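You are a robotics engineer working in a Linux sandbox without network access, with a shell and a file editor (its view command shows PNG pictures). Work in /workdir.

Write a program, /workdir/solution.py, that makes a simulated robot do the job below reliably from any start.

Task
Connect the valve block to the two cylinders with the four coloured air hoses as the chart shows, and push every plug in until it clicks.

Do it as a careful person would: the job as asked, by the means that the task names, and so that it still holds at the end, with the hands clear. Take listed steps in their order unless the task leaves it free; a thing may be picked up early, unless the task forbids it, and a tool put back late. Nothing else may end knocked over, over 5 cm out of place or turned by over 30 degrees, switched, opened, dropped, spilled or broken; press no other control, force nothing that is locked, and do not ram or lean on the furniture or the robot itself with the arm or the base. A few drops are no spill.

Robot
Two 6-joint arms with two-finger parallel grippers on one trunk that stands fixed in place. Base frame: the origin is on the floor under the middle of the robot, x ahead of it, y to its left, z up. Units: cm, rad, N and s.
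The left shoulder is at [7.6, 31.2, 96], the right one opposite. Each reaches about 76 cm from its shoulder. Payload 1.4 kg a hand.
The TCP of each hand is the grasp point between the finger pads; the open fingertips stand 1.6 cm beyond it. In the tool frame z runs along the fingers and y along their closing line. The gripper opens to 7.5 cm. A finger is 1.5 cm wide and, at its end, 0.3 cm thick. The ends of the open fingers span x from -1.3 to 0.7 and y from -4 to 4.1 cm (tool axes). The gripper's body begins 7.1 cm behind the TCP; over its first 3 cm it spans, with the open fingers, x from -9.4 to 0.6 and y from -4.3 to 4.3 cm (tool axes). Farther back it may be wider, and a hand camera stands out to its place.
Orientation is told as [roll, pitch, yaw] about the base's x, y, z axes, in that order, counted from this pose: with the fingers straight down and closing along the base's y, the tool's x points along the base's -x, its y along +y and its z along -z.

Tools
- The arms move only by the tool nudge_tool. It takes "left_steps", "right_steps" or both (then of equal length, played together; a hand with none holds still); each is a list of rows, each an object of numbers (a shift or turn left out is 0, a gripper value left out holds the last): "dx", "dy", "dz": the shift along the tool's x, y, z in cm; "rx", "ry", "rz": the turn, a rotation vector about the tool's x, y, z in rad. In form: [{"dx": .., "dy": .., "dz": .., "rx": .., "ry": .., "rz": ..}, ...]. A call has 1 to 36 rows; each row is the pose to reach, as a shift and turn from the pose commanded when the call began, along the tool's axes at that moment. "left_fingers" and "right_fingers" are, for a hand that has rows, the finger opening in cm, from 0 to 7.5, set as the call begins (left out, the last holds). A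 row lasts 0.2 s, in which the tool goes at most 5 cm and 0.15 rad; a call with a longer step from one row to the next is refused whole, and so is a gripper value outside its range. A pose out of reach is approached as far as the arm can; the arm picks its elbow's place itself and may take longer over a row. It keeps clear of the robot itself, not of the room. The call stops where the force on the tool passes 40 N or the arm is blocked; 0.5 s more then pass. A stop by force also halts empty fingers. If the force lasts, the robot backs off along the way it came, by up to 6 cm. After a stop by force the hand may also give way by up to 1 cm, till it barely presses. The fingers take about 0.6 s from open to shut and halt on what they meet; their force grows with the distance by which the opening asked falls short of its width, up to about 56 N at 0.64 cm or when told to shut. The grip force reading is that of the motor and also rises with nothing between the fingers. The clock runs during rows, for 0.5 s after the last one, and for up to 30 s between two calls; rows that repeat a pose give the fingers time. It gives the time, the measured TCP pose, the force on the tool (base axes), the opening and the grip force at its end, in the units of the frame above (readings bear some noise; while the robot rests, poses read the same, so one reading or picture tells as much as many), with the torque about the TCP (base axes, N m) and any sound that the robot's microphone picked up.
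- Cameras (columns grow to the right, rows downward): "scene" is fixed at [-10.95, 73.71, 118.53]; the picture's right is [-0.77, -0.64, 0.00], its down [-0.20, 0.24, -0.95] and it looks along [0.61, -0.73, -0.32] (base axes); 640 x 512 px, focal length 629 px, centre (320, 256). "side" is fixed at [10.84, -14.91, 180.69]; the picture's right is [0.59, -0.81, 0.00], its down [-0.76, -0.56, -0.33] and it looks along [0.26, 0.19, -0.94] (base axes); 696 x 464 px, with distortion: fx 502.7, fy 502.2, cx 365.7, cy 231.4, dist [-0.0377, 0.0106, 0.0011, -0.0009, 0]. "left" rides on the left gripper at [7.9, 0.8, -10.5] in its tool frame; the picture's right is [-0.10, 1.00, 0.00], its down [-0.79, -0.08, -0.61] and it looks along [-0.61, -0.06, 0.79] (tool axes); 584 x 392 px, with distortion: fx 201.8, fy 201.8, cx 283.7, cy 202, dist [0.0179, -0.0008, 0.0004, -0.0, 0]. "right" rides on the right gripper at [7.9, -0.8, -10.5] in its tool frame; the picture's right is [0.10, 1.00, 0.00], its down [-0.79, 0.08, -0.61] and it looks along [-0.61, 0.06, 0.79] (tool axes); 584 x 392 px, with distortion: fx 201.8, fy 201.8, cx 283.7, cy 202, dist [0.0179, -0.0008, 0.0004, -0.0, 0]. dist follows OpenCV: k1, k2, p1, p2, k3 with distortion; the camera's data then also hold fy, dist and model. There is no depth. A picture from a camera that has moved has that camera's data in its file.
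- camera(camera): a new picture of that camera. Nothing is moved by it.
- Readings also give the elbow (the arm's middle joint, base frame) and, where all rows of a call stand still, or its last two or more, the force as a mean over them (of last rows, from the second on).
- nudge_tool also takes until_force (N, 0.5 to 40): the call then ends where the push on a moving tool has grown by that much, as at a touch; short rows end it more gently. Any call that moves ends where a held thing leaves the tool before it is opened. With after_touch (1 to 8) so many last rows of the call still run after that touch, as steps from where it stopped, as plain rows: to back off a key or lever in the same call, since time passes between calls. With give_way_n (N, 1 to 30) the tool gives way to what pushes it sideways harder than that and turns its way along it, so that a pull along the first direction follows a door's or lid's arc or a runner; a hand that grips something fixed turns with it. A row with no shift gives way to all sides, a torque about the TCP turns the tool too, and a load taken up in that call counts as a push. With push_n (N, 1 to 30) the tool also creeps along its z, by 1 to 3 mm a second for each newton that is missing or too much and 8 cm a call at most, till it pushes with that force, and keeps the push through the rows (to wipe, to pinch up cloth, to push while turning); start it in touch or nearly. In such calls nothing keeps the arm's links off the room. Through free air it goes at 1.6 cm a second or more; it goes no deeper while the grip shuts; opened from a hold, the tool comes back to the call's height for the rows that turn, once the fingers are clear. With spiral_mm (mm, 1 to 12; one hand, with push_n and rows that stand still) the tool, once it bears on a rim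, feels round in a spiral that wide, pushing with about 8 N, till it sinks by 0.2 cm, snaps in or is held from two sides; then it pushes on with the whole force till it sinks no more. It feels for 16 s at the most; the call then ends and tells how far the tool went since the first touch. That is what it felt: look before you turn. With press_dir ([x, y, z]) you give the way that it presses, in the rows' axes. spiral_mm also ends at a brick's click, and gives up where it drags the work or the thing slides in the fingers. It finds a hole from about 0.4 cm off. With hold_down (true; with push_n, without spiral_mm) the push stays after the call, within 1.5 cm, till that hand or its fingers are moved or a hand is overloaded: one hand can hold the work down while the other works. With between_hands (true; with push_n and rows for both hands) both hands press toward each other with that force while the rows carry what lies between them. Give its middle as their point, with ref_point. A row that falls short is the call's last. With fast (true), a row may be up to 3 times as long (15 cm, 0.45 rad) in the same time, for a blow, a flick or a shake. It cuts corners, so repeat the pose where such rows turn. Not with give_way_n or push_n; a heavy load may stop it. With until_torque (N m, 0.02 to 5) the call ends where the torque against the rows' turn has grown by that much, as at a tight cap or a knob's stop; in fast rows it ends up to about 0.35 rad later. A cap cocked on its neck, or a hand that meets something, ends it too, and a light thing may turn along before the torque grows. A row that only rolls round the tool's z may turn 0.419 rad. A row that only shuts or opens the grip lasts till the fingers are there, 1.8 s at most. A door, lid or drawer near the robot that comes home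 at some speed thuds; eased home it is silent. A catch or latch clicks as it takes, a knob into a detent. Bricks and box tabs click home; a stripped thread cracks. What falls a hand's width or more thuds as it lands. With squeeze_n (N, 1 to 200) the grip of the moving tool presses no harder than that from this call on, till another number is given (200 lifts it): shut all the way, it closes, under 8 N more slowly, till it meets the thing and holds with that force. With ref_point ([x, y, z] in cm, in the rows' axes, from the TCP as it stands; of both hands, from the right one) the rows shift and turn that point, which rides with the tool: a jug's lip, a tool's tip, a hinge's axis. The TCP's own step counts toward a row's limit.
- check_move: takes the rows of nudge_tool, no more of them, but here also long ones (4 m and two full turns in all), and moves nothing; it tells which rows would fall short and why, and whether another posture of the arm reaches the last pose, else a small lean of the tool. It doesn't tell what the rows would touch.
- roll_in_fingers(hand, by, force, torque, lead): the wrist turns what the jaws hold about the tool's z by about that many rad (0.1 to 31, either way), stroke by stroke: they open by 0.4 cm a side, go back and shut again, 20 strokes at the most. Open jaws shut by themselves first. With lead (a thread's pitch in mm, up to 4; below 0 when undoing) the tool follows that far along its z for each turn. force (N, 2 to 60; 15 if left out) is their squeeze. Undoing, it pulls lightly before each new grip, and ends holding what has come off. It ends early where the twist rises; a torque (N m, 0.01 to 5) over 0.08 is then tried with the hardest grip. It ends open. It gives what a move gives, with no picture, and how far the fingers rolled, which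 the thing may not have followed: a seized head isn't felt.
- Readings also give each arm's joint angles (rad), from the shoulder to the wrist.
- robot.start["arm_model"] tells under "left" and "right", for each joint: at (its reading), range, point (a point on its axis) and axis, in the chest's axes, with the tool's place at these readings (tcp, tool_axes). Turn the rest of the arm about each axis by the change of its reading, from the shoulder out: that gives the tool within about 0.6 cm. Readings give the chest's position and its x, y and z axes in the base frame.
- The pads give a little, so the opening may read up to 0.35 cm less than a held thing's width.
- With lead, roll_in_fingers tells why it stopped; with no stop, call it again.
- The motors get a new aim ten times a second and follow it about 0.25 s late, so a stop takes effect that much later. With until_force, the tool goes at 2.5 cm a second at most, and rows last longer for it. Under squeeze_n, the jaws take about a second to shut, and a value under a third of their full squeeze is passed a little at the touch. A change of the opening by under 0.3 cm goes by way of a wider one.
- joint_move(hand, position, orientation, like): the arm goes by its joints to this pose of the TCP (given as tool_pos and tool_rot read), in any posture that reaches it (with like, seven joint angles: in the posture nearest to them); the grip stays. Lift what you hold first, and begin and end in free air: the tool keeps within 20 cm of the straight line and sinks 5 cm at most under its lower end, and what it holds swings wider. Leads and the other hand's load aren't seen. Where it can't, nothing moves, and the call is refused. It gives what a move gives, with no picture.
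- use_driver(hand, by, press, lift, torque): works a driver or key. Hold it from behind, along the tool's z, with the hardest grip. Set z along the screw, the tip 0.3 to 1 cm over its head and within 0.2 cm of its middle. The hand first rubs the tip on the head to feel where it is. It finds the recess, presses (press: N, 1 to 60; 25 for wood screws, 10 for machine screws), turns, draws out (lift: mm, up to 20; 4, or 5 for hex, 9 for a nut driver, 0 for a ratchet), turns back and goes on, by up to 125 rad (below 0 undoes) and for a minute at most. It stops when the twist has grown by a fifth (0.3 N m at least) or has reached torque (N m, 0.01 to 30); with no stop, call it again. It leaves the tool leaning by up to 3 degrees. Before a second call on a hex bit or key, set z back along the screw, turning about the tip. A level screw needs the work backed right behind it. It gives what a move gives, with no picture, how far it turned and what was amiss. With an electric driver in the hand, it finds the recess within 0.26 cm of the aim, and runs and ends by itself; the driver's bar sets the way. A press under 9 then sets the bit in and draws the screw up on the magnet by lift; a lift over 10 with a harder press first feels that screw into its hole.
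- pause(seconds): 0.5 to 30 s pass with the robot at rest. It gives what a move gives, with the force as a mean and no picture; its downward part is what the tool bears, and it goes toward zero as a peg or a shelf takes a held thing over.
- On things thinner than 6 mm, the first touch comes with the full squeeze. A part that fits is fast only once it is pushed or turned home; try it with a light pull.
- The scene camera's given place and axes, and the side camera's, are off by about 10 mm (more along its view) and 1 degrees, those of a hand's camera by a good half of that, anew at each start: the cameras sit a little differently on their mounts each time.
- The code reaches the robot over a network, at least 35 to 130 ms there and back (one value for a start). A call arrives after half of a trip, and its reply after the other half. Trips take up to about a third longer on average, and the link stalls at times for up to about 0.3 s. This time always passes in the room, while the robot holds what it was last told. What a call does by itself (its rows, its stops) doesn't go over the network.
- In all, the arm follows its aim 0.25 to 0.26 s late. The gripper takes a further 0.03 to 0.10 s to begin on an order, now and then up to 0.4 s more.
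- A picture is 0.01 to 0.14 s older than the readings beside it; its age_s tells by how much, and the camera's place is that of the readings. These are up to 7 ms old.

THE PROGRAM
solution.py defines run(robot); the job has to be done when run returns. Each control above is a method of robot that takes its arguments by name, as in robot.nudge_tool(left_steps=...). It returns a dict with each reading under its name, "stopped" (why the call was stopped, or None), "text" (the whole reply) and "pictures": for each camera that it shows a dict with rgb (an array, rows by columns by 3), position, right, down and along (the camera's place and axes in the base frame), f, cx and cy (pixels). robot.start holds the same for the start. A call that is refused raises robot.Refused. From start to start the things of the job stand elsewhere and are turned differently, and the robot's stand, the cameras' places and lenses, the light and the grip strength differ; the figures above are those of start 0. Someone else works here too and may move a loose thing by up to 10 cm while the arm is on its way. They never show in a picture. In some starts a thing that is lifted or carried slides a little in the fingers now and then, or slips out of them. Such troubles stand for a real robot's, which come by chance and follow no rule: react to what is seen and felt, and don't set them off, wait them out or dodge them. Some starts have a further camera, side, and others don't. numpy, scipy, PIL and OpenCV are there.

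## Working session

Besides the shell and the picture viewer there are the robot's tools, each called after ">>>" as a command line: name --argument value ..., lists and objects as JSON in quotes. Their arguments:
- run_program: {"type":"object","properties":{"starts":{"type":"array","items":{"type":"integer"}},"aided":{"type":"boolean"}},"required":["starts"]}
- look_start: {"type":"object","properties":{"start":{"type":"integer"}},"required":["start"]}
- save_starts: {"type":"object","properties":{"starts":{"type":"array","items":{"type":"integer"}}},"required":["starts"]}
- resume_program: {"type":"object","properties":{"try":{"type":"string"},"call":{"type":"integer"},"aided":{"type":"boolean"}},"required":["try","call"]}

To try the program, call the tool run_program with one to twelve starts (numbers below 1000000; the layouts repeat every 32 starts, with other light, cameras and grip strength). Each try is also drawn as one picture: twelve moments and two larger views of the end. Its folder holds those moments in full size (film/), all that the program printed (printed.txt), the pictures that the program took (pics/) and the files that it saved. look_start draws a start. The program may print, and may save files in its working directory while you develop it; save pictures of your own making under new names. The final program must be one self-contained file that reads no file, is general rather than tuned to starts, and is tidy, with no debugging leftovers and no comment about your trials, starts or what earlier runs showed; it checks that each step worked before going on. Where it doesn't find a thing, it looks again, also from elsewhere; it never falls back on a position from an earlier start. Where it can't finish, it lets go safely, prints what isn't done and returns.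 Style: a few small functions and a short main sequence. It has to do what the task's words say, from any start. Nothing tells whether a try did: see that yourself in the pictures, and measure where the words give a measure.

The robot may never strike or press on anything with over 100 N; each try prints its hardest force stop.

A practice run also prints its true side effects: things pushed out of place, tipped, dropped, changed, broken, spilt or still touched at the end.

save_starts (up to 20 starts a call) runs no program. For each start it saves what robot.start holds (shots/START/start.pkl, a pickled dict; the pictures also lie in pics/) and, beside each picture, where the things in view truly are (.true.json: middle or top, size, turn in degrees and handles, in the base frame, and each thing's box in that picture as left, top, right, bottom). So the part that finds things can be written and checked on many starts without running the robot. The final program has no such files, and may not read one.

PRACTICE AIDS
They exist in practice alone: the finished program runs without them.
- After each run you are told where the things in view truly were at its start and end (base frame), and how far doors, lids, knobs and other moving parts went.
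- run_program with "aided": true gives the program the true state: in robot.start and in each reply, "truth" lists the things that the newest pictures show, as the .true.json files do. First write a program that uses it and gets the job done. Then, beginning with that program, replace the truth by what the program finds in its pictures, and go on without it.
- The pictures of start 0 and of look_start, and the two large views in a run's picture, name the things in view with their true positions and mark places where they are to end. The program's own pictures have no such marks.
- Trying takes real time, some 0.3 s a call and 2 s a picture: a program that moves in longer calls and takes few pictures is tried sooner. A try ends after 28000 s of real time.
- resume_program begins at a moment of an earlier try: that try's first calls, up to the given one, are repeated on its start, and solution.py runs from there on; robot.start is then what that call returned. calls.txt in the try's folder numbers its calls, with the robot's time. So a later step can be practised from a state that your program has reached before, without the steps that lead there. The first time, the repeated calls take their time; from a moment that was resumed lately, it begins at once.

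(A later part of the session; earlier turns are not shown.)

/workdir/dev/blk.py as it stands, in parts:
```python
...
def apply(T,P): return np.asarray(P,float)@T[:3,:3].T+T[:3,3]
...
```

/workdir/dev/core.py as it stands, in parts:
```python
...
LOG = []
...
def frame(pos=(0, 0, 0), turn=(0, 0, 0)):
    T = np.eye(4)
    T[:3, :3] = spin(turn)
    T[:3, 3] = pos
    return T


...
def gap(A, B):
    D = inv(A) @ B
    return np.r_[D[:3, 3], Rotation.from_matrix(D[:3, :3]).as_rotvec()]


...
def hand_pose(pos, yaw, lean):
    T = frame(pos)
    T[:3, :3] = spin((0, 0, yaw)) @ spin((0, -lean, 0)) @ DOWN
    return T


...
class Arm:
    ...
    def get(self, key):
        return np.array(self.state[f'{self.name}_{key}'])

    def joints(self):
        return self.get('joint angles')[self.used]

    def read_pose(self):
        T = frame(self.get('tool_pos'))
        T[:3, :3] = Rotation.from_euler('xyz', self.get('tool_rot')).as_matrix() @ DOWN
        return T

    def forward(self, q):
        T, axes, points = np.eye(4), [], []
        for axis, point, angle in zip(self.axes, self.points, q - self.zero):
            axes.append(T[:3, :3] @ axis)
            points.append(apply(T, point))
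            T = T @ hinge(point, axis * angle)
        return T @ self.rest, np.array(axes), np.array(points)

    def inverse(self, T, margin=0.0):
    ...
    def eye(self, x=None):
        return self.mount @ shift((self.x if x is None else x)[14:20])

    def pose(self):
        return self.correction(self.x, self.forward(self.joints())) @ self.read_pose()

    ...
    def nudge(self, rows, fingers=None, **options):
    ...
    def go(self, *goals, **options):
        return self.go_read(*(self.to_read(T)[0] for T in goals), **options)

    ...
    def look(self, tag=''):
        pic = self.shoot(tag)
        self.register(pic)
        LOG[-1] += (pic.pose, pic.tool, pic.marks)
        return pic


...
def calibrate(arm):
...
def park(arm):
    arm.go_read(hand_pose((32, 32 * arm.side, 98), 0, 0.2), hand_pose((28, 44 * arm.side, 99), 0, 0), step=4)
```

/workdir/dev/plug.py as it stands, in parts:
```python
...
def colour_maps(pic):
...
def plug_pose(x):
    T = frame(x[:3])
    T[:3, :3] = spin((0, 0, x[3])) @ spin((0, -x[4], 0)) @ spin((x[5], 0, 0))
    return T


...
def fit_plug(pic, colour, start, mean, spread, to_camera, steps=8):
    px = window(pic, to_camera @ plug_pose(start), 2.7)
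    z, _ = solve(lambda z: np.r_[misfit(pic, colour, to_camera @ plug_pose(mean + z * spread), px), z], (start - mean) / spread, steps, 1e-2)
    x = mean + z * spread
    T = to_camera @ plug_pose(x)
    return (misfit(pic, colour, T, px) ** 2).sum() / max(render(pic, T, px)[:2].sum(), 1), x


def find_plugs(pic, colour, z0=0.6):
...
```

View /workdir/dev/out/a.png

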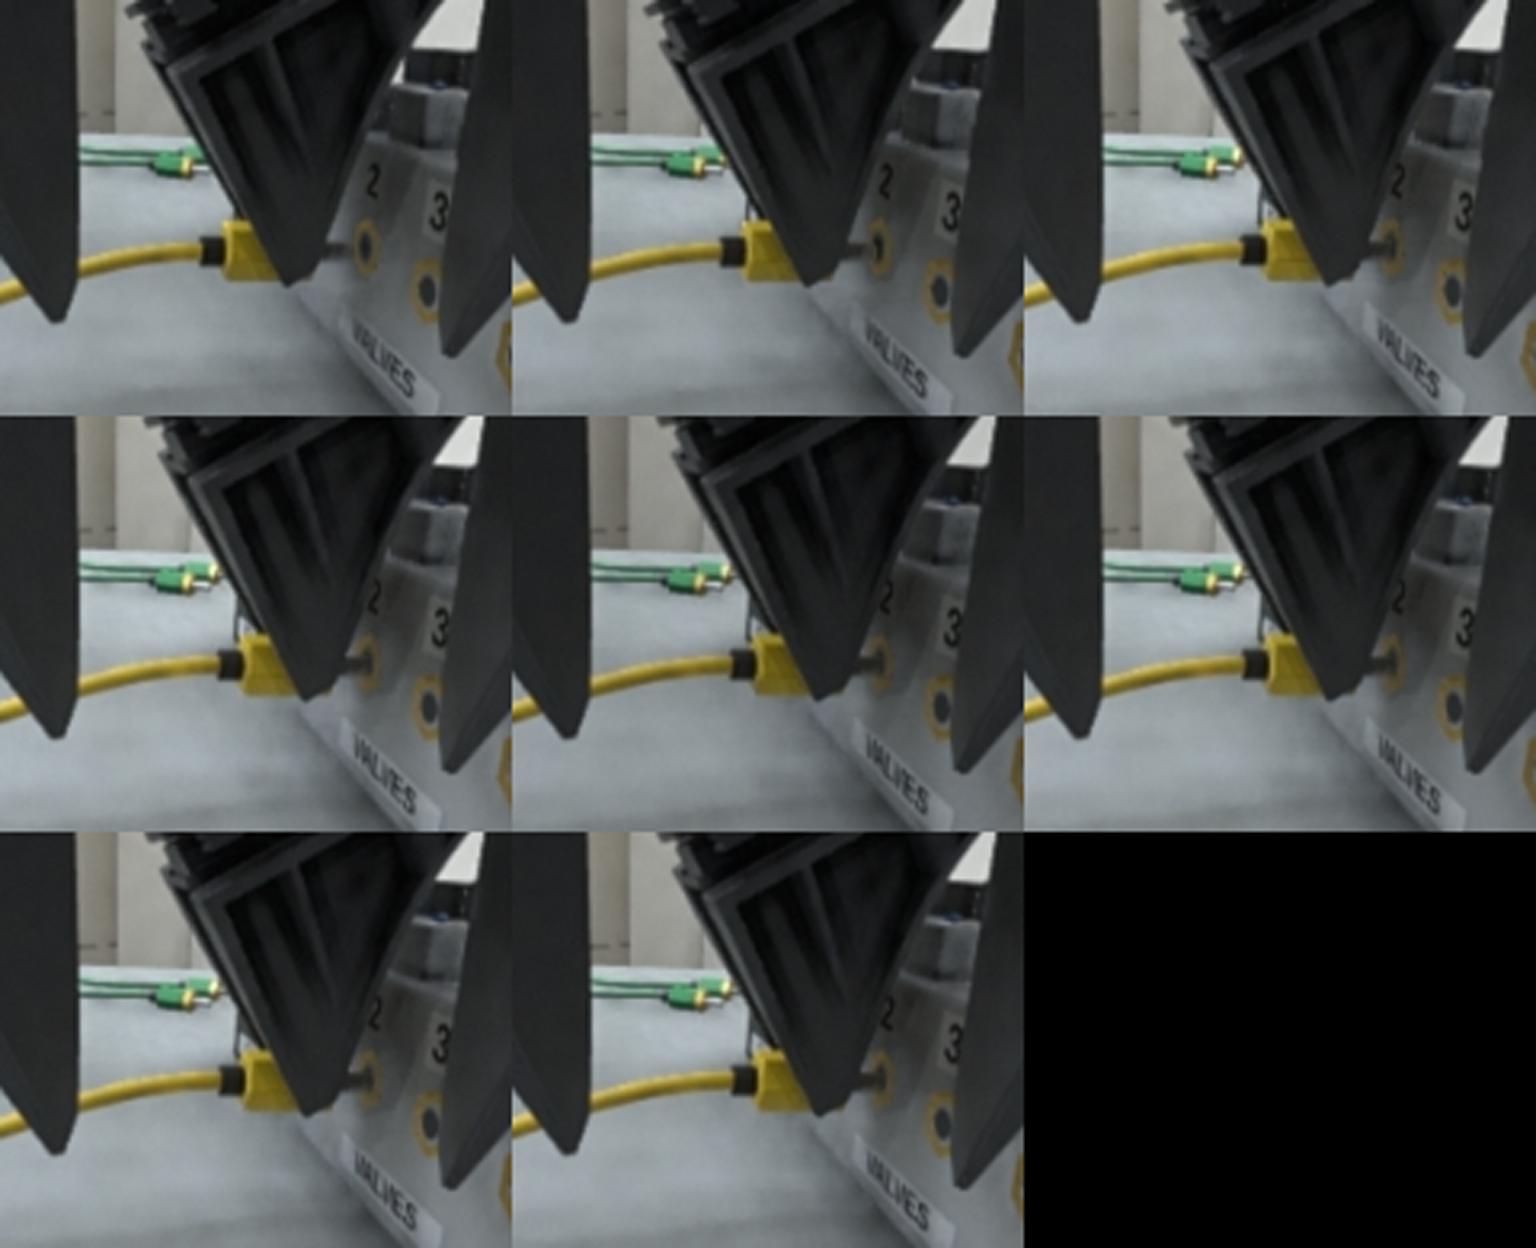

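```bash
cd /workdir; cat > dev/exp.py <<'E'
import pickle,copy
from plug import *
np.set_printoptions(precision=2,suppress=True,linewidth=200)
class Counted:
    def __init__(s,r): s.r=r; s.n=0; s.start=r.start; s.Refused=r.Refused
    def __getattr__(s,k):
        f=getattr(s.r,k)
        def g(**a):
            s.n+=1; return f(**a)
        return g
def ckpt(tag,arms,extra=None):
    r=arms[0].robot; print('CKPT',tag,r.n)
    pickle.dump((r.start,[{k:v for k,v in a.__dict__.items() if k not in('robot',)} for a in arms],extra),open('ck_%s.pkl'%tag,'wb'))
def restore(robot,path,cls):
    start,ds,extra=pickle.load(open(path,'rb')); r=Counted(robot); now=dict(robot.start); r.start=start; arms=[]
    for d in ds:
        a=cls.__new__(cls); a.__dict__.update(d); a.robot=r; arms.append(a)
    return arms,extra
def show(A,tag,r):
    T=A.pose(); print(tag,T[:3,3],'F',A.get('force'),'w',A.get('grip_width'),A.get('grasp_force'),r['stopped'],odd(r))
def odd(r): return {k:v for k,v in r.items() if not k.startswith(('left_','right_','chest','truth','text','pictures','stopped','left j','right j','time'))}
def truth(A,col):
    print([ (t['centre'],t.get('yaw'),t.get('tilt')) for t in A.state['truth'] if t['name']==col+' plug'])
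def film(A,tag):
    LOG.append(('fix',tag,A.robot.camera(camera='scene')['pictures']['scene']['rgb'],A.robot.camera(camera='side')['pictures']['side']['rgb']))
def pick(A,col,near,lean=0.62):
    x=np.array(near,float)
    for back,up in ((5,12),(1.5,3.5)):
        d=np.array([np.cos(x[3]),np.sin(x[3]),0]); A.go(hand_pose(x[:3]-back*d+[0,0,up],x[3],lean),fingers=4.2)
        pic=A.look('hover'); F=find_plugs(pic,col); e,p=min(F,key=lambda f:np.linalg.norm(f[1][:2]-x[:2]))
        if np.cos(p[3]-x[3])<0: p[3]+=np.pi; p[:2]-=0.6*d[:2]
        x=p
    d=np.array([np.cos(x[3]),np.sin(x[3]),0]); P=x[:3]-0.7*d; P[2]=0.6
    A.go(hand_pose(P+[0,0,2],x[3],lean))
    A.go(hand_pose(P+[0,0,0.6],x[3],lean),step=0.5); A.look('down')
    show(A,'shut',A.nudge([np.zeros(6)]*3,fingers=0)); inhand(A,col,lean)
    A.go(hand_pose(P+[0,0,6],x[3],lean)); truth(A,col)
    return lean
def inhand(A,col,lean):
    pic=A.look('held'); colour_maps(pic)
    to=inv(A.eye())@inv(hand_pose((0,0,0),0,lean)); m=np.array([0.5,0,-0.7,0,0,0])
    e,x=fit_plug(pic,col,m,m,np.array([.7,.15,.5,.03,.01,.1]),to,12); print('held',round(e,2),x[:3],np.degrees(x[3:]))
    return pic,inv(hand_pose((0,0,0),0,lean))@plug_pose(np.r_[x[:5],0])
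KP=np.array([80,80,80,10,10,10.])
def jac(A,q,point):
    F,axes,points=A.forward(q); return np.cross(axes,apply(F,point)-points).T/100
E
cat > solution.py <<'E'
import sys; sys.path.insert(0,'/workdir/dev')
from exp import *
def insert(A,B,col,port,lean):
    y=PORTS[port]
    A.go(hand_pose((-9,y,7),0,lean)); pic,H=inhand(A,col,lean)
    B.go(hand_pose((-12,-24,16),0.6,0.4),hand_pose((-7.5,-14,7),1.3,0.6))
    for dist in (5.5,4.0,4.0):
        goal=frame((-dist,y,PORT_Z))@inv(H); A.go(goal,step=1.5); pic,H=inhand(A,col,lean); print('plug at',gap(frame((0,y,PORT_Z)),pic.tool@H),pic.marks)
    truth(A,col); B.look('sideview'); ckpt('aligned',[A,B],H)
    q0=A.joints(); aim=A.forward(q0)[0]; T0=aim.copy(); d=(T0@H)[:3,0]; tip=apply(H,(3.2,0,0))
    for adv,f in ((0.4,0),(0.8,0),(1.2,1),(1.6,2),(2.0,4),(2.0,8),(2.0,11),(2.0,13)):
        q=A.inverse(frame(d*adv)@T0)[0]; qc=q+jac(A,q,tip).T@(f*d)/KP; new=A.forward(qc)[0]; g=gap(aim,new); n=int(max(2,np.ceil(np.linalg.norm(g[3:])/0.03),np.ceil(np.linalg.norm(g[:3])/1)))
        r=A.nudge([g*k/n for k in range(1,n+1)]); aim=new
        print(adv,f,'plug',gap(frame((0,y,PORT_Z)),A.pose()@H),'F',A.get('force'),r['stopped'],odd(r))
        B.look('sideview'); truth(A,col)
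def run(robot):
    robot=Counted(robot); st=dict(robot.start); L,R=Arm(robot,'left',st),Arm(robot,'right',st)
    try:
        park(L); calibrate(R); park(R); calibrate(L)
        lean=pick(L,'yellow',(-4.5,22.8,.6,.1,0,0)); insert(L,R,'yellow','2',lean)
    finally:
        pickle.dump(LOG,open('log.pkl','wb'))
E
```

```text
(no output)
```

>>> run_program --starts '[10]' --aided true

```text
start 10: the program ran to its end; ended at 69 s after 66 calls; force stops 0; side effects: al yellow hose b is still touched; picture: runs/010_start10/film.png
truly, at the start (base frame, cm): red air hose middle [42.2, -37.1, 74.4]; red plug middle [54.2, -39.8, 74.9], turned -27.0 degrees; red plug middle [51.3, -45.3, 74.9], turned -27.0 degrees; yellow air hose middle [31.7, 22.8, 74.4]; yellow plug middle [43.2, 27.1, 74.9], turned 8.0 degrees; yellow plug middle [43.9, 20.9, 74.9], turned 7.0 degrees; blue air hose middle [42.3, -27.4, 74.4]; blue plug middle [54.5, -27.7, 74.9], turned -17.0 degrees; blue plug middle [52.9, -33.7, 74.9], turned -14.0 degrees; green air hose middle [38.5, 42.1, 74.4]; green plug middle [50.2, 38.5, 74.9], turned -32.0 degrees; green plug middle [47.0, 33.2, 74.9], turned -30.0 degrees
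truly, at the end (base frame, cm): red air hose middle [42.2, -37.1, 74.4]; red plug middle [54.2, -39.8, 74.9], turned -27.0 degrees; red plug middle [51.3, -45.3, 74.9], turned -27.0 degrees; yellow air hose middle [31.4, 2.8, 75.6]; yellow plug middle [37.1, 15.4, 74.9], turned -27.0 degrees; yellow plug middle [45.3, 0.0, 78.2], turned 168.0 degrees; blue air hose middle [42.3, -27.4, 74.4]; blue plug middle [54.5, -27.7, 74.9], turned -17.0 degrees; blue plug middle [52.9, -33.7, 74.9], turned -14.0 degrees; green air hose middle [38.5, 42.1, 74.4]; green plug middle [50.2, 38.5, 74.9], turned -32.0 degrees; green plug middle [47.0, 33.2, 74.9], turned -30.0 degrees; air line chart middle [75.9, 0.4, 87.3], turned -79.0 degrees
right block 0.7770169377326965 True 25 [47.22 -2.96 -0.02]
[25, 23, 25, 23, 15, 20, 25] [-0.1   0.02  0.07 -0.03]
[47.88 -2.97 -0.01  0.02] [-1.1   1.01 -0.49  2.1  -2.69] [-0.08  0.19  0.95]
left block 0.7802394032478333 True 25 [45.51 -3.24 -0.07]
[25, 20, 23, 20, 11, 22, 24] [0.01 0.02 0.01 0.01]
[46.74 -1.81  0.    0.31] [-1.08  0.76  2.16  1.08  4.36] [-0.18  0.62  0.48]
shut [-5.26 22.89  1.43] F [-0.9 -1.2  0.8] w 1.92 59.6 None {}
held 0.29 [-0.01 -0.01 -0.52] [1.07 0.6  0.85]
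[([43.2, 27.1, 74.9], -84.0, 90), ([43.3, 21.2, 79.4], 177.0, 89)]
held 0.27 [ 0.24  0.01 -0.63] [ 1.35  0.85 -0.19]
held 0.46 [ 0.09  0.02 -0.54] [ 1.48  1.39 -0.86]
plug at [-5.91  0.1   0.07  0.   -0.01 -0.  ] 18
held 0.4 [ 0.1   0.02 -0.54] [1.4  1.56 0.11]
plug at [-3.84 -0.32  0.15 -0.01 -0.01  0.  ] 19
held 0.43 [ 0.07  0.03 -0.53] [1.71 1.53 0.57]
plug at [-4.07 -0.15 -0.   -0.    0.   -0.  ] 19
[([37.1, 15.5, 74.9], -41.0, 90), ([44.8, -0.1, 78.4], -173.0, 88)]
CKPT aligned 50
0.4 0 plug [-3.68  0.02 -0.06 -0.    0.    0.  ] F [-1.5  0.8 -0.6] None {}
[([37.1, 15.4, 74.9], -26.0, 90), ([45.1, 0.0, 78.3], -174.0, 88)]
0.8 0 plug [-3.44  0.03 -0.15  0.    0.01 -0.  ] F [-3.1  1.4  0.7] None {}
[([37.1, 15.4, 74.9], -26.0, 90), ([45.3, 0.0, 78.2], -177.0, 88)]
1.2 1 plug [-3.37  0.07 -0.13  0.01  0.02 -0.  ] F [-4.   1.3  1.5] None {}
[([37.1, 15.4, 74.9], -26.0, 90), ([45.3, 0.0, 78.2], 175.0, 87)]
1.6 2 plug [-3.33  0.11 -0.15  0.01  0.03 -0.01] F [-4.   0.6  3.1] None {}
[([37.1, 15.4, 74.9], -27.0, 90), ([45.3, 0.0, 78.2], 172.0, 86)]
2.0 4 plug [-3.21  0.17 -0.11  0.02  0.03 -0.01] F [-9.6  2.2  2.1] None {}
[([37.1, 15.4, 74.9], -27.0, 90), ([45.3, 0.0, 78.2], 170.0, 86)]
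2.0 8 plug [-3.05  0.22  0.01  0.02  0.04 -0.01] F [-9.  -0.6  2.6] None {}
[([37.1, 15.4, 74.9], -27.0, 90), ([45.3, 0.0, 78.2], 165.0, 85)]
2.0 11 plug [-2.95  0.28  0.01  0.02  0.04 -0.01] F [-14.3   2.3   2.7] None {}
[([37.1, 15.4, 74.9], -27.0, 90), ([45.3, 0.0, 78.2], 167.0, 85)]
2.0 13 plug [-2.89  0.33  0.    0.02  0.04 -0.01] F [-16.6   0.9   4.6] None {}
[([37.1, 15.4, 74.9], -27.0, 90), ([45.3, 0.0, 78.2], 168.0, 85)]
```

```bash
cd /workdir
cat > solution.py <<'E'
import sys; sys.path.insert(0,'/workdir/dev')
from exp import *
def run(robot):
    (A,B),H=restore(robot,'/workdir/runs/010_start10/ck_aligned.pkl',Arm)
    try:
        A.go(frame((-1.5,0,0))@A.pose())
        q0=A.joints(); aim=A.forward(q0)[0]; rng=np.random.default_rng(0); qc=q0.copy()
        def to(qs):
            nonlocal aim
            r=A.nudge([gap(aim,A.forward(q)[0]) for q in qs]); aim=A.forward(qs[-1])[0]
            LOG.append(('step',qs[-1],A.joints(),A.read_pose(),A.get('force'),A.get('ft_torque')))
        for k,s in enumerate([1]*5+[-1]*10+[1]*10+[-1]*5):
            qc=qc+s*0.004*np.array([1,1,1,1,1,1]); to([qc])
        for k in range(20):
            qc=q0+rng.normal(size=6)*0.01; to([qc])
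        for k in range(12):
            qc=q0+rng.normal(size=6)*0.01; to([qc+a*np.array([1,1,1,1,1,1])*0.02 for a in (1,-.8,.6,-.45,.3,-.15,0)])
    finally:
        pickle.dump(LOG,open('log.pkl','wb'))
E
cat > dev/t10.py <<'E'
import pickle,numpy as np,sys,cv2
np.set_printoptions(precision=1,suppress=True,linewidth=200)
L=[e for e in pickle.load(open(sys.argv[1],'rb')) if e[0]=='step']
q0=L[0][1]
for e in L: print((e[1]-q0)*1000,(e[1]-e[2])*1000,e[4])
E
```

```text
(no output)
```

>>> resume_program --try "010_start10" --call 50 --aided true

```text
start 10: the program ran to its end; ended at 125 s after 63 calls; force stops 0; side effects: al yellow hose b is still touched; picture: runs/011_start10/film.png
truly, at the start (base frame, cm): red air hose middle [42.2, -37.1, 74.4]; red plug middle [54.2, -39.8, 74.9], turned -27.0 degrees; red plug middle [51.3, -45.3, 74.9], turned -27.0 degrees; yellow air hose middle [31.7, 22.8, 74.4]; yellow plug middle [43.2, 27.1, 74.9], turned 8.0 degrees; yellow plug middle [43.9, 20.9, 74.9], turned 7.0 degrees; blue air hose middle [42.3, -27.4, 74.4]; blue plug middle [54.5, -27.7, 74.9], turned -17.0 degrees; blue plug middle [52.9, -33.7, 74.9], turned -14.0 degrees; green air hose middle [38.5, 42.1, 74.4]; green plug middle [50.2, 38.5, 74.9], turned -32.0 degrees; green plug middle [47.0, 33.2, 74.9], turned -30.0 degrees
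truly, at the end (base frame, cm): red air hose middle [42.2, -37.1, 74.4]; red plug middle [54.2, -39.8, 74.9], turned -27.0 degrees; red plug middle [51.3, -45.3, 74.9], turned -27.0 degrees; yellow air hose middle [29.8, 4.1, 75.2]; yellow plug middle [37.8, 15.1, 74.9], turned -31.0 degrees; yellow plug middle [43.1, 0.6, 77.2], turned 176.0 degrees; blue air hose middle [42.3, -27.4, 74.4]; blue plug middle [54.5, -27.7, 74.9], turned -17.0 degrees; blue plug middle [52.9, -33.7, 74.9], turned -14.0 degrees; green air hose middle [38.5, 42.1, 74.4]; green plug middle [50.2, 38.5, 74.9], turned -32.0 degrees; green plug middle [47.0, 33.2, 74.9], turned -30.0 degrees; air line chart middle [75.9, 0.4, 87.3], turned -79.0 degrees
```

```bash
cd /workdir; ls runs | tail -2; python3 dev/t10.py runs/011*/log.pkl
```

```text
010_start10
011_start10
[0. 0. 0. 0. 0. 0.] [-2.  7. -3.  6.  3.  2.] [ 0.   0.8 -0.3]
[4. 4. 4. 4. 4. 4.] [-1. 11. -1.  6.  5.  1.] [ 0.5 -0.5  0.7]
[8. 8. 8. 8. 8. 8.] [-2. 15. -4. 10. -2. -5.] [ 2.2 -2.5 -1. ]
[12. 12. 12. 12. 12. 12.] [-4. 18. -1.  9. -1. -3.] [ 0.3  0.1 -0.4]
[16. 16. 16. 16. 16. 16.] [-1. 20. -4. 13.  3.  1.] [-0.6  1.2 -0.2]
[12. 12. 12. 12. 12. 12.] [-4. 14. -3.  7. -1. -1.] [-1.1  1.   0. ]
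[8. 8. 8. 8. 8. 8.] [-2. 12. -7.  7.  0. -5.] [-1.2 -0.3 -0.5]
[4. 4. 4. 4. 4. 4.] [-6.  8. -6.  6. -4. -9.] [ 0.7 -1.1 -0.3]
[0. 0. 0. 0. 0. 0.] [ -9.   6.  -5.   2.  -8. -13.] [-0.4  1.  -1.2]
[-4. -4. -4. -4. -4. -4.] [-7.  3. -7.  4. -8. -7.] [ 2.8 -2.9 -1.5]
[-8. -8. -8. -8. -8. -8.] [-8.  5. -9.  7. -7. -9.] [ 1.7 -1.6 -1.3]
[-12. -12. -12. -12. -12. -12.] [ -8.   6. -10.  13.  -2.  -4.] [-0.5  2.   0.2]
[-16. -16. -16. -16. -16. -16.] [-7.  5. -9.  6. -5. -7.] [ 0.3 -0.7 -1.2]
[-20. -20. -20. -20. -20. -20.] [-6.  3. -4.  0. -7. -9.] [ 0.6 -0.4 -2.9]
[-24. -24. -24. -24. -24. -24.] [ -5.   6. -10.  10.  -2.  -4.] [ 3.7 -4.4 -1.8]
[-20. -20. -20. -20. -20. -20.] [-4.  8. -0.  3. -2. -4.] [-2.9  2.3 -0.3]
[-16. -16. -16. -16. -16. -16.] [-2. 14. -3.  9.  2.  0.] [ 0.3 -0.3 -0.2]
[-12. -12. -12. -12. -12. -12.] [ 0. 16. -8. 13. -2. -3.] [-4.2  3.8  1.2]
[-8. -8. -8. -8. -8. -8.] [ 1. 17. -8. 15.  2.  1.] [-0.6  0.2 -0.2]
[-4. -4. -4. -4. -4. -4.] [ 0. 17. -5. 16.  4.  4.] [0.7 0.9 0.2]
[0. 0. 0. 0. 0. 0.] [-3. 16. -5. 13. -1. -1.] [-2.5  5.5  0.8]
[4. 4. 4. 4. 4. 4.] [-1. 17. -3. 13.  3.  3.] [0.2 0.9 0. ]
[8. 8. 8. 8. 8. 8.] [-2. 17. -2. 12.  2. -2.] [-1.   2.2  0.3]
[12. 12. 12. 12. 12. 12.] [ 0. 14. -3.  7.  4. -1.] [-2.8  5.1  0.3]
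[16. 16. 16. 16. 16. 16.] [-1. 18. -1.  6.  5.  1.] [0.1 1.2 0.7]
[12. 12. 12. 12. 12. 12.] [-2. 16. -3.  7.  1. -1.] [-0.2 -0.3 -1.4]
[8. 8. 8. 8. 8. 8.] [-6. 12. -4.  2. -3. -5.] [-0.8  1.5 -1.5]
[4. 4. 4. 4. 4. 4.] [-6.  8. -4.  6. -4. -9.] [ 0.3 -0.7 -1.1]
[0. 0. 0. 0. 0. 0.] [ -7.   4.  -3.   4.  -8. -10.] [-3.   1.2  1. ]
[-4. -4. -4. -4. -4. -4.] [-7.  0. -4.  4. -8. -3.] [-2.5  2.5  0.1]
[-2.7 -5.3  2.4 -3.  -9.4 -0.4] [-4.7  1.7 -2.6 10.  -5.4 -1.4] [ 0.6 -1.3  0. ]
[  9.    5.5 -11.  -16.7 -10.2  -3.6] [  0.   11.5 -11.    5.3  -7.2  -4.6] [-0.2  0.6 -0.5]
[-27.3  -6.2 -16.5 -11.3  -9.4  -7.2] [ -9.3   0.8 -12.5  11.7  -3.4  -5.2] [-1.4  0.9 -1.4]
[  0.1   6.4  -5.3   9.7 -10.7  -0.5] [-1.9 12.4 -5.3 18.7 -0.7 -3.5] [1.  0.4 0.3]
[  5.   -3.1 -11.4 -13.2  -8.6  -1.8] [-4.   3.9 -7.4  2.8 -2.6 -7.8] [ 3.  -1.4 -1. ]
[-14.1  -6.1  -5.6   1.4  -1.9  -0.4] [-7.1  0.9 -3.6 12.4 -2.9 -5.4] [-3.5  3.   0.2]
[-10.5  -5.3   3.8  10.9 -16.6  11.1] [-5.5  1.7  2.8 16.9 -6.6  1.1] [ 0.6 -1.2 -0.5]
[ 9.5  3.8 -1.4 -7.1 10.6 15.6] [-2.5  9.8 -1.4  1.9  0.6  0.6] [-0.4 -0.1  1. ]
[ 14.    9.2  -0.4 -16.1  -4.    2.6] [-2.  15.2 -3.4 10.9 -8.  -7.4] [-0.4  1.6  0.8]
[-16.9  -0.    0.3   3.  -15.8 -10.6] [-9.9  7.  -2.7 16.  -7.8 -8.6] [ 2.7 -4.6 -1.7]
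[ -8.4 -15.7  13.4  -9.   -0.7  -6.6] [-3.4 -1.7  0.4  9.   2.3 -5.6] [ 1.5 -1.8 -0.6]
[ 11.8   9.2   2.3 -26.   -3.5   2.8] [-2.2 18.2 -7.7  6.  -4.5 -5.2] [-1.6  2.1  0.7]
[  6.  -10.2  14.2 -17.2 -10.6   5.4] [-6.   2.8 -2.8 12.8 -4.6 -2.6] [ 2.  -2.5 -1.4]
[ -3.5  16.   -2.1 -10.3  -7.8 -14.9] [-8.5 18.  -9.1 12.7  0.2 -5.9] [-2.3  1.9  0.6]
[-16.8   2.3   1.8   8.9 -11.5  12.9] [-5.8  8.3 -5.2 17.9 -3.5 -0.1] [ 0.9 -1.3 -0.9]
[ -6.9  11.7  -8.3 -11.4  -1.5   6.3] [-2.9 15.7 -9.3  6.6  1.5 -5.7] [ 0.6 -0.9 -1.5]
[ -2.4  -9.9 -17.4 -18.    1.    5.9] [  1.6   1.1 -11.4  12.    0.   -2.1] [ 2.6 -3.2 -2.6]
[ -5.6 -14.7   4.7 -16.8 -11.1   2.2] [-3.6  6.3 -8.3 15.2 -3.1 -2.8] [ 3.1 -3.7 -1.9]
[-26.5  -0.1  -9.8  -2.9  -4.8  -2. ] [ -3.5  19.9 -16.8  15.1  -0.8  -1. ] [-0.2  0.8 -0.2]
[  2.9 -11.6  10.2   3.3   4.4   7.6] [-0.1  8.4 -8.8 14.3  0.4 -0.4] [-1.2  2.2 -0.2]
[  3.9   4.4  -3.2 -18.3  -5.4 -11.7] [-1.1 11.4  0.8  4.7 -2.4 -2.7] [ 0.3 -0.1 -0.3]
[-18.2  -1.4  -9.7 -14.3 -14.4  -1.3] [-2.2 12.6 -7.7  5.7 -1.4 -2.3] [ 0.5 -1.1 -0.4]
[-0.4  9.2 -4.1  6.4 10.   7.5] [-3.4  8.2 -7.1 10.4 -3.  -2.5] [-1.3  1.2 -0.1]
[-27.7   8.3  -0.6   0.2  -0.3  -0.2] [-4.7  3.3 -7.6 15.2 -1.3 -1.2] [-1.9  3.2  1.4]
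[ -0.8  -7.6 -23.   -5.1 -12.    6.8] [-3.8  5.4 -2.   7.9 -2.  -3.2] [-0.3 -0.5 -0.7]
[ -6.9  -3.2 -12.5  -9.1  -4.1 -18.9] [-4.9 10.8 -1.5  6.9 -3.1 -5.9] [ 3.6 -3.3 -1.2]
[ -1.   -5.1 -15.9 -28.    1.1  -7. ] [-4.   7.9 -1.9  4.  -1.9 -3. ] [-1.8  1.8  0.4]
[ -9.3  -6.4  14.2  -4.5  -3.1 -18.9] [-2.3  7.6 -4.8  8.5 -2.1 -2.9] [ 0.2 -0.3 -1. ]
[12.5  5.2  6.7 -3.5  5.2 -0.3] [-3.5 11.2 -5.3  7.5 -4.8 -6.3] [-2.   2.1  0.1]
[  2.1  -5.5 -18.7   6.3 -23.3  -6.4] [-7.9 10.5 -4.7 10.3 -6.3 -7.4] [ 3.  -2.4 -1.6]
[ -6.  -14.4   2.1  -6.   -8.4   1.2] [-4.   8.6 -0.9  9.   1.6 -1.8] [ 0.7  0.7 -0.5]
[ -8.8   9.9  -0.5  -8.7 -23.4 -17.1] [-3.8  9.9 -7.5  9.3 -1.4 -2.1] [-0.4  0.4  0.6]
```

```bash
cd /workdir
cat > solution.py <<'E'
import sys; sys.path.insert(0,'/workdir/dev')
from exp import *
def run(robot):
    (A,B),H=restore(robot,'/workdir/runs/010_start10/ck_aligned.pkl',Arm)
    y=PORTS['2']; P=frame((0,y,PORT_Z)); rng=np.random.default_rng(0)
    where=lambda: gap(P,A.pose()@H)
    tipat=lambda: apply(inv(P)@A.pose()@H,(3.4,0,0))
    try:
        for k in range(16):
            o=np.r_[0,0.03,0.1]+np.r_[0,rng.uniform(-.2,.2,2)]
            for i in range(4):
                A.go(P@frame(o+(-3.8,0,0))@inv(H),step=0.5)
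                if abs(tipat()-o)[1:].max()<0.08: break
            t0=tipat()
            q0=A.joints(); aim=A.forward(q0)[0]; T0=aim.copy(); d=(T0@H)[:3,0]; tip=apply(H,(3.2,0,0)); out=[]
            for adv,f in ((0.7,0),(1.2,3),(0,0)):
                q=A.inverse(frame(d*adv)@T0)[0]; qc=q+jac(A,q,tip).T@(f*d)/KP; new=A.forward(qc)[0]; g=gap(aim,new); n=3
                r=A.nudge([g*k/n for k in range(1,n+1)]); aim=new; out.append((tipat(),A.get('force')))
                if f: A.robot.camera(camera='left'); tr=[t['centre'] for t in A.nudge([np.zeros(6)])['truth'] if t['name']=='yellow plug'][1]
            print(i,t0,out[0][0],out[1][0],out[1][1],tr,out[2][0],odd(r))
    finally:
        pickle.dump(LOG,open('log.pkl','wb'))
E
```

```text
(no output)
```

>>> resume_program --try "010_start10" --call 50 --aided true

```text
start 10: the program ran to its end; ended at 179 s after 131 calls; force stops 0; side effects: al yellow hose b is still touched; picture: runs/012_start10/film.png
truly, at the start (base frame, cm): red air hose middle [42.2, -37.1, 74.4]; red plug middle [54.2, -39.8, 74.9], turned -27.0 degrees; red plug middle [51.3, -45.3, 74.9], turned -27.0 degrees; yellow air hose middle [31.7, 22.8, 74.4]; yellow plug middle [43.2, 27.1, 74.9], turned 8.0 degrees; yellow plug middle [43.9, 20.9, 74.9], turned 7.0 degrees; blue air hose middle [42.3, -27.4, 74.4]; blue plug middle [54.5, -27.7, 74.9], turned -17.0 degrees; blue plug middle [52.9, -33.7, 74.9], turned -14.0 degrees; green air hose middle [38.5, 42.1, 74.4]; green plug middle [50.2, 38.5, 74.9], turned -32.0 degrees; green plug middle [47.0, 33.2, 74.9], turned -30.0 degrees
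truly, at the end (base frame, cm): red air hose middle [42.2, -37.1, 74.4]; red plug middle [54.2, -39.8, 74.9], turned -27.0 degrees; red plug middle [51.3, -45.3, 74.9], turned -27.0 degrees; yellow air hose middle [31.1, 3.1, 75.4]; yellow plug middle [37.2, 15.5, 74.9], turned -22.0 degrees; yellow plug middle [44.9, 0.6, 77.9], turned 163.0 degrees; blue air hose middle [42.3, -27.4, 74.4]; blue plug middle [54.5, -27.7, 74.9], turned -17.0 degrees; blue plug middle [52.9, -33.7, 74.9], turned -14.0 degrees; green air hose middle [38.5, 42.1, 74.4]; green plug middle [50.2, 38.5, 74.9], turned -32.0 degrees; green plug middle [47.0, 33.2, 74.9], turned -30.0 degrees; air line chart middle [75.9, 0.4, 87.3], turned -79.0 degrees
3 [-0.4   0.1  -0.02] [-0.03 -0.    0.15] [0.25 0.18 0.19] [-6.1  2.3  1.7] [45.5, 0.1, 78.5] [-0.74  0.52 -0.61] {}
2 [-0.41 -0.2  -0.03] [-0.04 -0.22  0.33] [ 0.1  -0.11  0.28] [-7.4  2.5 -0.1] [45.3, -0.2, 78.6] [-0.58 -0.06 -0.25] {}
1 [-0.39  0.17  0.34] [-0.03  0.02  0.61] [0.09 0.09 0.74] [-2.9  0.4  0. ] [45.3, 0.0, 79.1] [-0.64  0.29  0.12] {}
3 [-0.41 -0.08  0.34] [-0.04  0.01  0.25] [0.13 0.02 0.23] [-4.8  2.3 -0.7] [45.3, -0.1, 78.6] [-0.51  0.21 -0.38] {}
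1 [-0.44 -0.02  0.31] [-0.04 -0.1   0.69] [0.11 0.   0.82] [-3.6 -0.9  0.7] [45.3, -0.1, 79.1] [-0.7   0.01  0.3 ] {}
3 [-0.36  0.19 -0.14] [-0.04  0.09 -0.24] [ 0.15  0.15 -0.16] [-4.4 -0.7  0.9] [45.3, 0.1, 78.2] [-0.59  0.31 -0.68] {}
1 [-0.44  0.12 -0.07] [0.04 0.03 0.3 ] [0.57 0.29 0.29] [-4.4  1.  -1. ] [45.8, 0.2, 78.6] [-0.5   0.17  0.09] {}
3 [-0.31 -0.01  0.21] [-0.03  0.01 -0.18] [ 0.15  0.06 -0.18] [-7.7  2.5  0.9] [45.3, -0.1, 78.2] [-0.66  0.2  -0.81] {}
1 [-0.39  0.23  0.14] [-0.03  0.19  0.44] [0.55 0.3  0.27] [-5.2  1.8 -2. ] [45.8, 0.2, 78.6] [-0.4   0.4   0.16] {}
3 [-0.33  0.01  0.02] [-0.05  0.02 -0.19] [ 0.1   0.05 -0.24] [-6.3  2.2  0.2] [45.3, -0.1, 78.2] [-0.47  0.28 -0.56] {}
1 [-0.38 -0.22 -0.01] [-0.02 -0.21  0.28] [ 0.17 -0.16  0.37] [-2.3 -2.2  0.6] [45.3, -0.3, 78.7] [-0.66 -0.05 -0.23] {}
3 [-0.22  0.11  0.38] [0.2  0.24 0.21] [0.65 0.32 0.22] [-9.1  5.4  1. ] [45.9, 0.2, 78.6] [ 0.3  -0.02  0.27] {}
2 [-0.5   0.11  0.13] [-0.05 -0.02  0.53] [0.11 0.01 0.52] [-8.   4.8  1. ] [45.3, -0.1, 78.9] [-0.83  0.42 -0.24] {}
2 [-0.5   0.16  0.27] [-0.05  0.06  0.58] [0.13 0.12 0.57] [-7.3  1.4  0.6] [45.3, 0.0, 78.9] [-0.83  0.41 -0.04] {}
3 [-0.36  0.15  0.26] [-0.05  0.08  0.46] [0.13 0.14 0.42] [-9.   4.1  1.1] [45.3, 0.0, 78.8] [-0.69  0.23 -0.09] {}
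3 [-0.35  0.05  0.13] [0.04 0.09 0.12] [0.27 0.26 0.15] [-8.9  4.6  2.8] [45.5, 0.2, 78.5] [-0.6   0.35 -0.47] {}
```

```bash
cd /workdir
cat > solution.py <<'E'
import sys; sys.path.insert(0,'/workdir/dev')
from exp import *
def run(robot):
    (A,B),H=restore(robot,'/workdir/runs/010_start10/ck_aligned.pkl',Arm)
    y=PORTS['2']; P=frame((0,y,PORT_Z)); rng=np.random.default_rng(0)
    tipat=lambda: apply(inv(P)@A.pose()@H,(3.4,0,0))
    def tr():
        B.look('sideview'); return [(t['centre'],t['tilt']) for t in A.nudge([np.zeros(6)])['truth'] if t['name']=='yellow plug'][1]
    try:
        for k in range(8):
            o=np.r_[0,0.22,0.28]
            for i in range(6):
                A.go(P@frame(o+(-3.8,0,0))@inv(H),step=0.5)
                if abs(tipat()-o)[1:].max()<0.08: break
            t0=tipat()
            q0=A.joints(); aim=A.forward(q0)[0]; T0=aim.copy(); d=(T0@H)[:3,0]; tip=apply(H,(3.2,0,0)); out=[]
            def push(adv,f):
                nonlocal aim
                q=A.inverse(frame(d*adv)@T0)[0]; qc=q+jac(A,q,tip).T@(f*d)/KP; new=A.forward(qc)[0]; g=gap(aim,new); n=int(max(3,np.ceil(np.linalg.norm(g[3:])/0.03),np.ceil(np.linalg.norm(g[:3])/1)))
                r=A.nudge([g*k/n for k in range(1,n+1)]); aim=new; print(adv,f,tipat(),gap(P,A.pose()@H)[3:],A.get('force'),r['stopped'],odd(r)); return r
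            push(0.7,0); push(1.2,3)
            if tipat()[0]>0.45: break
            push(0,0)
        print(tr())
        for f in (5,7,9,11,13,14):
            r=push(1.6,f); print(tr())
            if r['stopped']: break
        inhand(A,'yellow',0.62)
    finally:
        pickle.dump(LOG,open('log.pkl','wb'))
E
```

```text
(no output)
```

>>> resume_program --try "010_start10" --call 50 --aided true

```text
start 10: the program ran to its end; ended at 123 s after 65 calls; force stops 0; side effects: al yellow hose b is still touched; picture: runs/013_start10/film.png
truly, at the start (base frame, cm): red air hose middle [42.2, -37.1, 74.4]; red plug middle [54.2, -39.8, 74.9], turned -27.0 degrees; red plug middle [51.3, -45.3, 74.9], turned -27.0 degrees; yellow air hose middle [31.7, 22.8, 74.4]; yellow plug middle [43.2, 27.1, 74.9], turned 8.0 degrees; yellow plug middle [43.9, 20.9, 74.9], turned 7.0 degrees; blue air hose middle [42.3, -27.4, 74.4]; blue plug middle [54.5, -27.7, 74.9], turned -17.0 degrees; blue plug middle [52.9, -33.7, 74.9], turned -14.0 degrees; green air hose middle [38.5, 42.1, 74.4]; green plug middle [50.2, 38.5, 74.9], turned -32.0 degrees; green plug middle [47.0, 33.2, 74.9], turned -30.0 degrees
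truly, at the end (base frame, cm): red air hose middle [42.2, -37.1, 74.4]; red plug middle [54.2, -39.8, 74.9], turned -27.0 degrees; red plug middle [51.3, -45.3, 74.9], turned -27.0 degrees; yellow air hose middle [32.2, 2.6, 75.7]; yellow plug middle [37.2, 15.5, 74.9], turned -26.0 degrees; yellow plug middle [46.4, 0.2, 78.6], turned -177.0 degrees; blue air hose middle [42.3, -27.4, 74.4]; blue plug middle [54.5, -27.7, 74.9], turned -17.0 degrees; blue plug middle [52.9, -33.7, 74.9], turned -14.0 degrees; green air hose middle [38.5, 42.1, 74.4]; green plug middle [50.2, 38.5, 74.9], turned -32.0 degrees; green plug middle [47.0, 33.2, 74.9], turned -30.0 degrees; air line chart middle [75.9, 0.4, 87.3], turned -79.0 degrees
0.7 0 [-0.04  0.04  0.59] [ 0. -0.  0.] [-2.   2.3  0.2] None {}
1.2 3 [0.14 0.11 0.67] [ 0.01  0.01 -0.01] [-3.2 -1.6 -0.5] None {}
0 0 [-0.38  0.04  0.08] [ 0.  0. -0.] [ 0.9 -0.7 -1. ] None {}
0.7 0 [-0.03  0.09  0.72] [-0.01 -0.   -0.  ] [-2.8  0.5 -1.6] None {}
1.2 3 [0.11 0.17 0.77] [ 0.01  0.01 -0.  ] [-8.   3.2 -0.2] None {}
0 0 [-0.68  0.4   0.22] [ 0.    0.01 -0.  ] [ 4.9 -3.8 -2. ] None {}
0.7 0 [0.12 0.15 0.13] [-0. -0.  0.] [-1.7  1.  -0.3] None {}
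1.2 3 [0.32 0.29 0.21] [ 0.01  0.   -0.  ] [-9.1  1.9  3.6] None {}
0 0 [-0.75  0.44 -0.44] [ 0.01  0.02 -0.  ] [ 1.9 -1.2 -1. ] None {}
0.7 0 [-0.05  0.21  0.67] [-0. -0.  0.] [-4.9  3.8  0.2] None {}
1.2 3 [0.13 0.29 0.7 ] [ 0.01  0.   -0.01] [-7.3  2.7  2.2] None {}
0 0 [-0.59  0.51  0.22] [ 0.01  0.   -0.  ] [ 2.9 -2.6  0.4] None {}
0.7 0 [-0.04  0.11  0.59] [-0. -0. -0.] [-2.3  1.4  0.1] None {}
1.2 3 [0.15 0.12 0.63] [ 0.    0.01 -0.01] [-2.  -1.6  0. ] None {}
0 0 [-0.43  0.17  0.21] [-0.01  0.    0.  ] [ 1.2 -2.1 -1. ] None {}
0.7 0 [-0.02  0.18  0.47] [-0. -0. -0.] [-3.7  2.2  0.3] None {}
1.2 3 [0.11 0.27 0.51] [ 0.01  0.   -0.01] [-8.3  2.9  1.3] None {}
0 0 [-0.47  0.17  0.28] [-0.01  0.   -0.  ] [ 0.  -0.1  0.5] None {}
0.7 0 [-0.03  0.19  0.57] [ 0.01 -0.01 -0.  ] [-4.1  2.   0.5] None {}
1.2 3 [0.11 0.17 0.57] [ 0.01  0.01 -0.01] [-7.6  2.7  0.9] None {}
0 0 [-0.26  0.09  0.34] [-0.   -0.01 -0.  ] [ 1.9 -1.3 -1.1] None {}
0.7 0 [-0.05  0.12  0.67] [-0.  0.  0.] [-0.5  0.1 -1.3] None {}
1.2 3 [0.12 0.22 0.69] [ 0.01  0.01 -0.01] [-5.1 -0.4  0.9] None {}
0 0 [-0.41  0.19  0.29] [-0.    0.01 -0.  ] [ 1.1 -1.1 -0.7] None {}
([45.0, 0.4, 78.6], 88)
1.6 5 [1.06 0.33 0.34] [-0. -0.  0.] [-5.6  2.3 -1.3] None {}
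([46.2, 0.2, 78.6], 88)
1.6 7 [1.14 0.4  0.33] [0. 0. 0.] [-10.9   3.8  -0.2] None {}
([46.2, 0.2, 78.6], 88)
1.6 9 [1.24 0.37 0.46] [0. 0. 0.] [-8.6  0.8 -2. ] None {}
([46.3, 0.2, 78.6], 88)
1.6 11 [1.35 0.43 0.42] [0.   0.   0.01] [-12.1   3.7  -2.6] None {}
([46.3, 0.2, 78.6], 88)
1.6 13 [1.02 0.24 0.2 ] [0.   0.01 0.  ] [ 0.7 -1.3 -0.8] stopped in row 3 (left hand): the arm was blocked; the commanded pose is now the measured one {'stops so far': 1}
([46.4, 0.2, 78.6], 87)
held 0.27 [ 0.16  0.01 -0.58] [0.66 1.11 1.18]
```

```bash
cd /workdir; head -3 runs/013_start10/calls.txt; tail -3 runs/013_start10/calls.txt; cat > solution.py <<'E'
import sys; sys.path.insert(0,'/workdir/dev')
from exp import *
def run(robot):
    (A,B),H=restore(robot,'/workdir/runs/010_start10/ck_aligned.pkl',Arm)
    y=PORTS['2']; P=frame((0,y,PORT_Z)); rng=np.random.default_rng(0)
    tipat=lambda: apply(inv(P)@A.pose()@H,(3.4,0,0))
    try:
        for k in range(12):
            o=np.r_[0,0.25,0.25]
            for i in range(4):
                A.go(P@frame(o+(-3.8,0,0))@inv(H),step=0.5)
                if abs(tipat()-o)[1:].max()<0.1: break
            q0=A.joints(); aim=A.forward(q0)[0]; T0=aim.copy(); d=(T0@H)[:3,0]; tip=apply(H,(3.2,0,0)); out=[]
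            def push(adv,f):
                nonlocal aim
                q=A.inverse(frame(d*adv)@T0)[0]; qc=q+jac(A,q,tip).T@(f*d)/KP; new=A.forward(qc)[0]; g=gap(aim,new); n=int(max(3,np.ceil(np.linalg.norm(g[3:])/0.03),np.ceil(np.linalg.norm(g[:3])/1)))
                r=A.nudge([g*k/n for k in range(1,n+1)]); aim=new; print(adv,f,tipat(),gap(P,A.pose()@H)[3:],A.get('force'),r['stopped'],odd(r)); return r
            push(1.5,5)
            if tipat()[0]>0.7: break
            push(0,0)
        ckpt('in',[A,B],(H,aim,T0,d,tip))
    finally:
        pickle.dump(LOG,open('log.pkl','wb'))
E
```

```text
1 2.5 s nudge_tool
2 5.0 s nudge_tool
3 5.2 s camera
113 121.9 s camera
114 122.8 s nudge_tool
115 123.0 s camera
```

>>> resume_program --try "010_start10" --call 50 --aided true

```text
start 10: the program ran to its end; ended at 62 s after 4 calls; force stops 0; side effects: al yellow hose b is still touched; picture: runs/014_start10/film.png
truly, at the start (base frame, cm): red air hose middle [42.2, -37.1, 74.4]; red plug middle [54.2, -39.8, 74.9], turned -27.0 degrees; red plug middle [51.3, -45.3, 74.9], turned -27.0 degrees; yellow air hose middle [31.7, 22.8, 74.4]; yellow plug middle [43.2, 27.1, 74.9], turned 8.0 degrees; yellow plug middle [43.9, 20.9, 74.9], turned 7.0 degrees; blue air hose middle [42.3, -27.4, 74.4]; blue plug middle [54.5, -27.7, 74.9], turned -17.0 degrees; blue plug middle [52.9, -33.7, 74.9], turned -14.0 degrees; green air hose middle [38.5, 42.1, 74.4]; green plug middle [50.2, 38.5, 74.9], turned -32.0 degrees; green plug middle [47.0, 33.2, 74.9], turned -30.0 degrees
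truly, at the end (base frame, cm): red air hose middle [42.2, -37.1, 74.4]; red plug middle [54.2, -39.8, 74.9], turned -27.0 degrees; red plug middle [51.3, -45.3, 74.9], turned -27.0 degrees; yellow air hose middle [32.1, 2.6, 75.7]; yellow plug middle [37.2, 15.5, 74.9], turned -26.0 degrees; yellow plug middle [46.2, 0.2, 78.6], turned -178.0 degrees; blue air hose middle [42.3, -27.4, 74.4]; blue plug middle [54.5, -27.7, 74.9], turned -17.0 degrees; blue plug middle [52.9, -33.7, 74.9], turned -14.0 degrees; green air hose middle [38.5, 42.1, 74.4]; green plug middle [50.2, 38.5, 74.9], turned -32.0 degrees; green plug middle [47.0, 33.2, 74.9], turned -30.0 degrees; air line chart middle [75.9, 0.4, 87.3], turned -79.0 degrees
1.5 5 [1.08 0.31 0.31] [ 0.   -0.01  0.  ] [-6.   1.8 -3.5] None {}
CKPT in 4
```

```bash
cd /workdir; cat > solution.py <<'E'
import sys; sys.path.insert(0,'/workdir/dev')
from exp import *
def run(robot):
    (A,B),(H,aim,T0,d,tip)=restore(robot,'/workdir/runs/014_start10/ck_in.pkl',Arm)
    y=PORTS['2']; P=frame((0,y,PORT_Z))
    tipat=lambda: apply(inv(P)@A.pose()@H,(3.4,0,0))
    def tr():
        B.look('sideview'); return [(t['centre'],t['tilt']) for t in A.nudge([np.zeros(6)])['truth'] if t['name']=='yellow plug'][1]
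    def push(adv,f,n=None,**o):
        nonlocal aim
        q=A.inverse(frame(d*adv)@T0)[0]; qc=q+jac(A,q,tip).T@(f*d)/KP; new=A.forward(qc)[0]; g=gap(aim,new); n=n or int(max(3,np.ceil(np.linalg.norm(g[3:])/0.03),np.ceil(np.linalg.norm(g[:3])/1)))
        if o: o['press_dir']=[float(v) for v in aim[:3,:3].T@d]
        r=A.nudge([g*k/n for k in range(1,n+1)],**o); aim=new; print(adv,f,tipat(),gap(P,A.pose()@H)[3:],A.get('force'),r['stopped'],odd(r),r['time'],qc-A.joints()); return r
    try:
        push(1.5,10)
        r=push(1.5,20,10,push_n=25); print(r['text'][:300]); print(tr())
    finally:
        pickle.dump(LOG,open('log.pkl','wb'))
E
```

```text
(no output)
```

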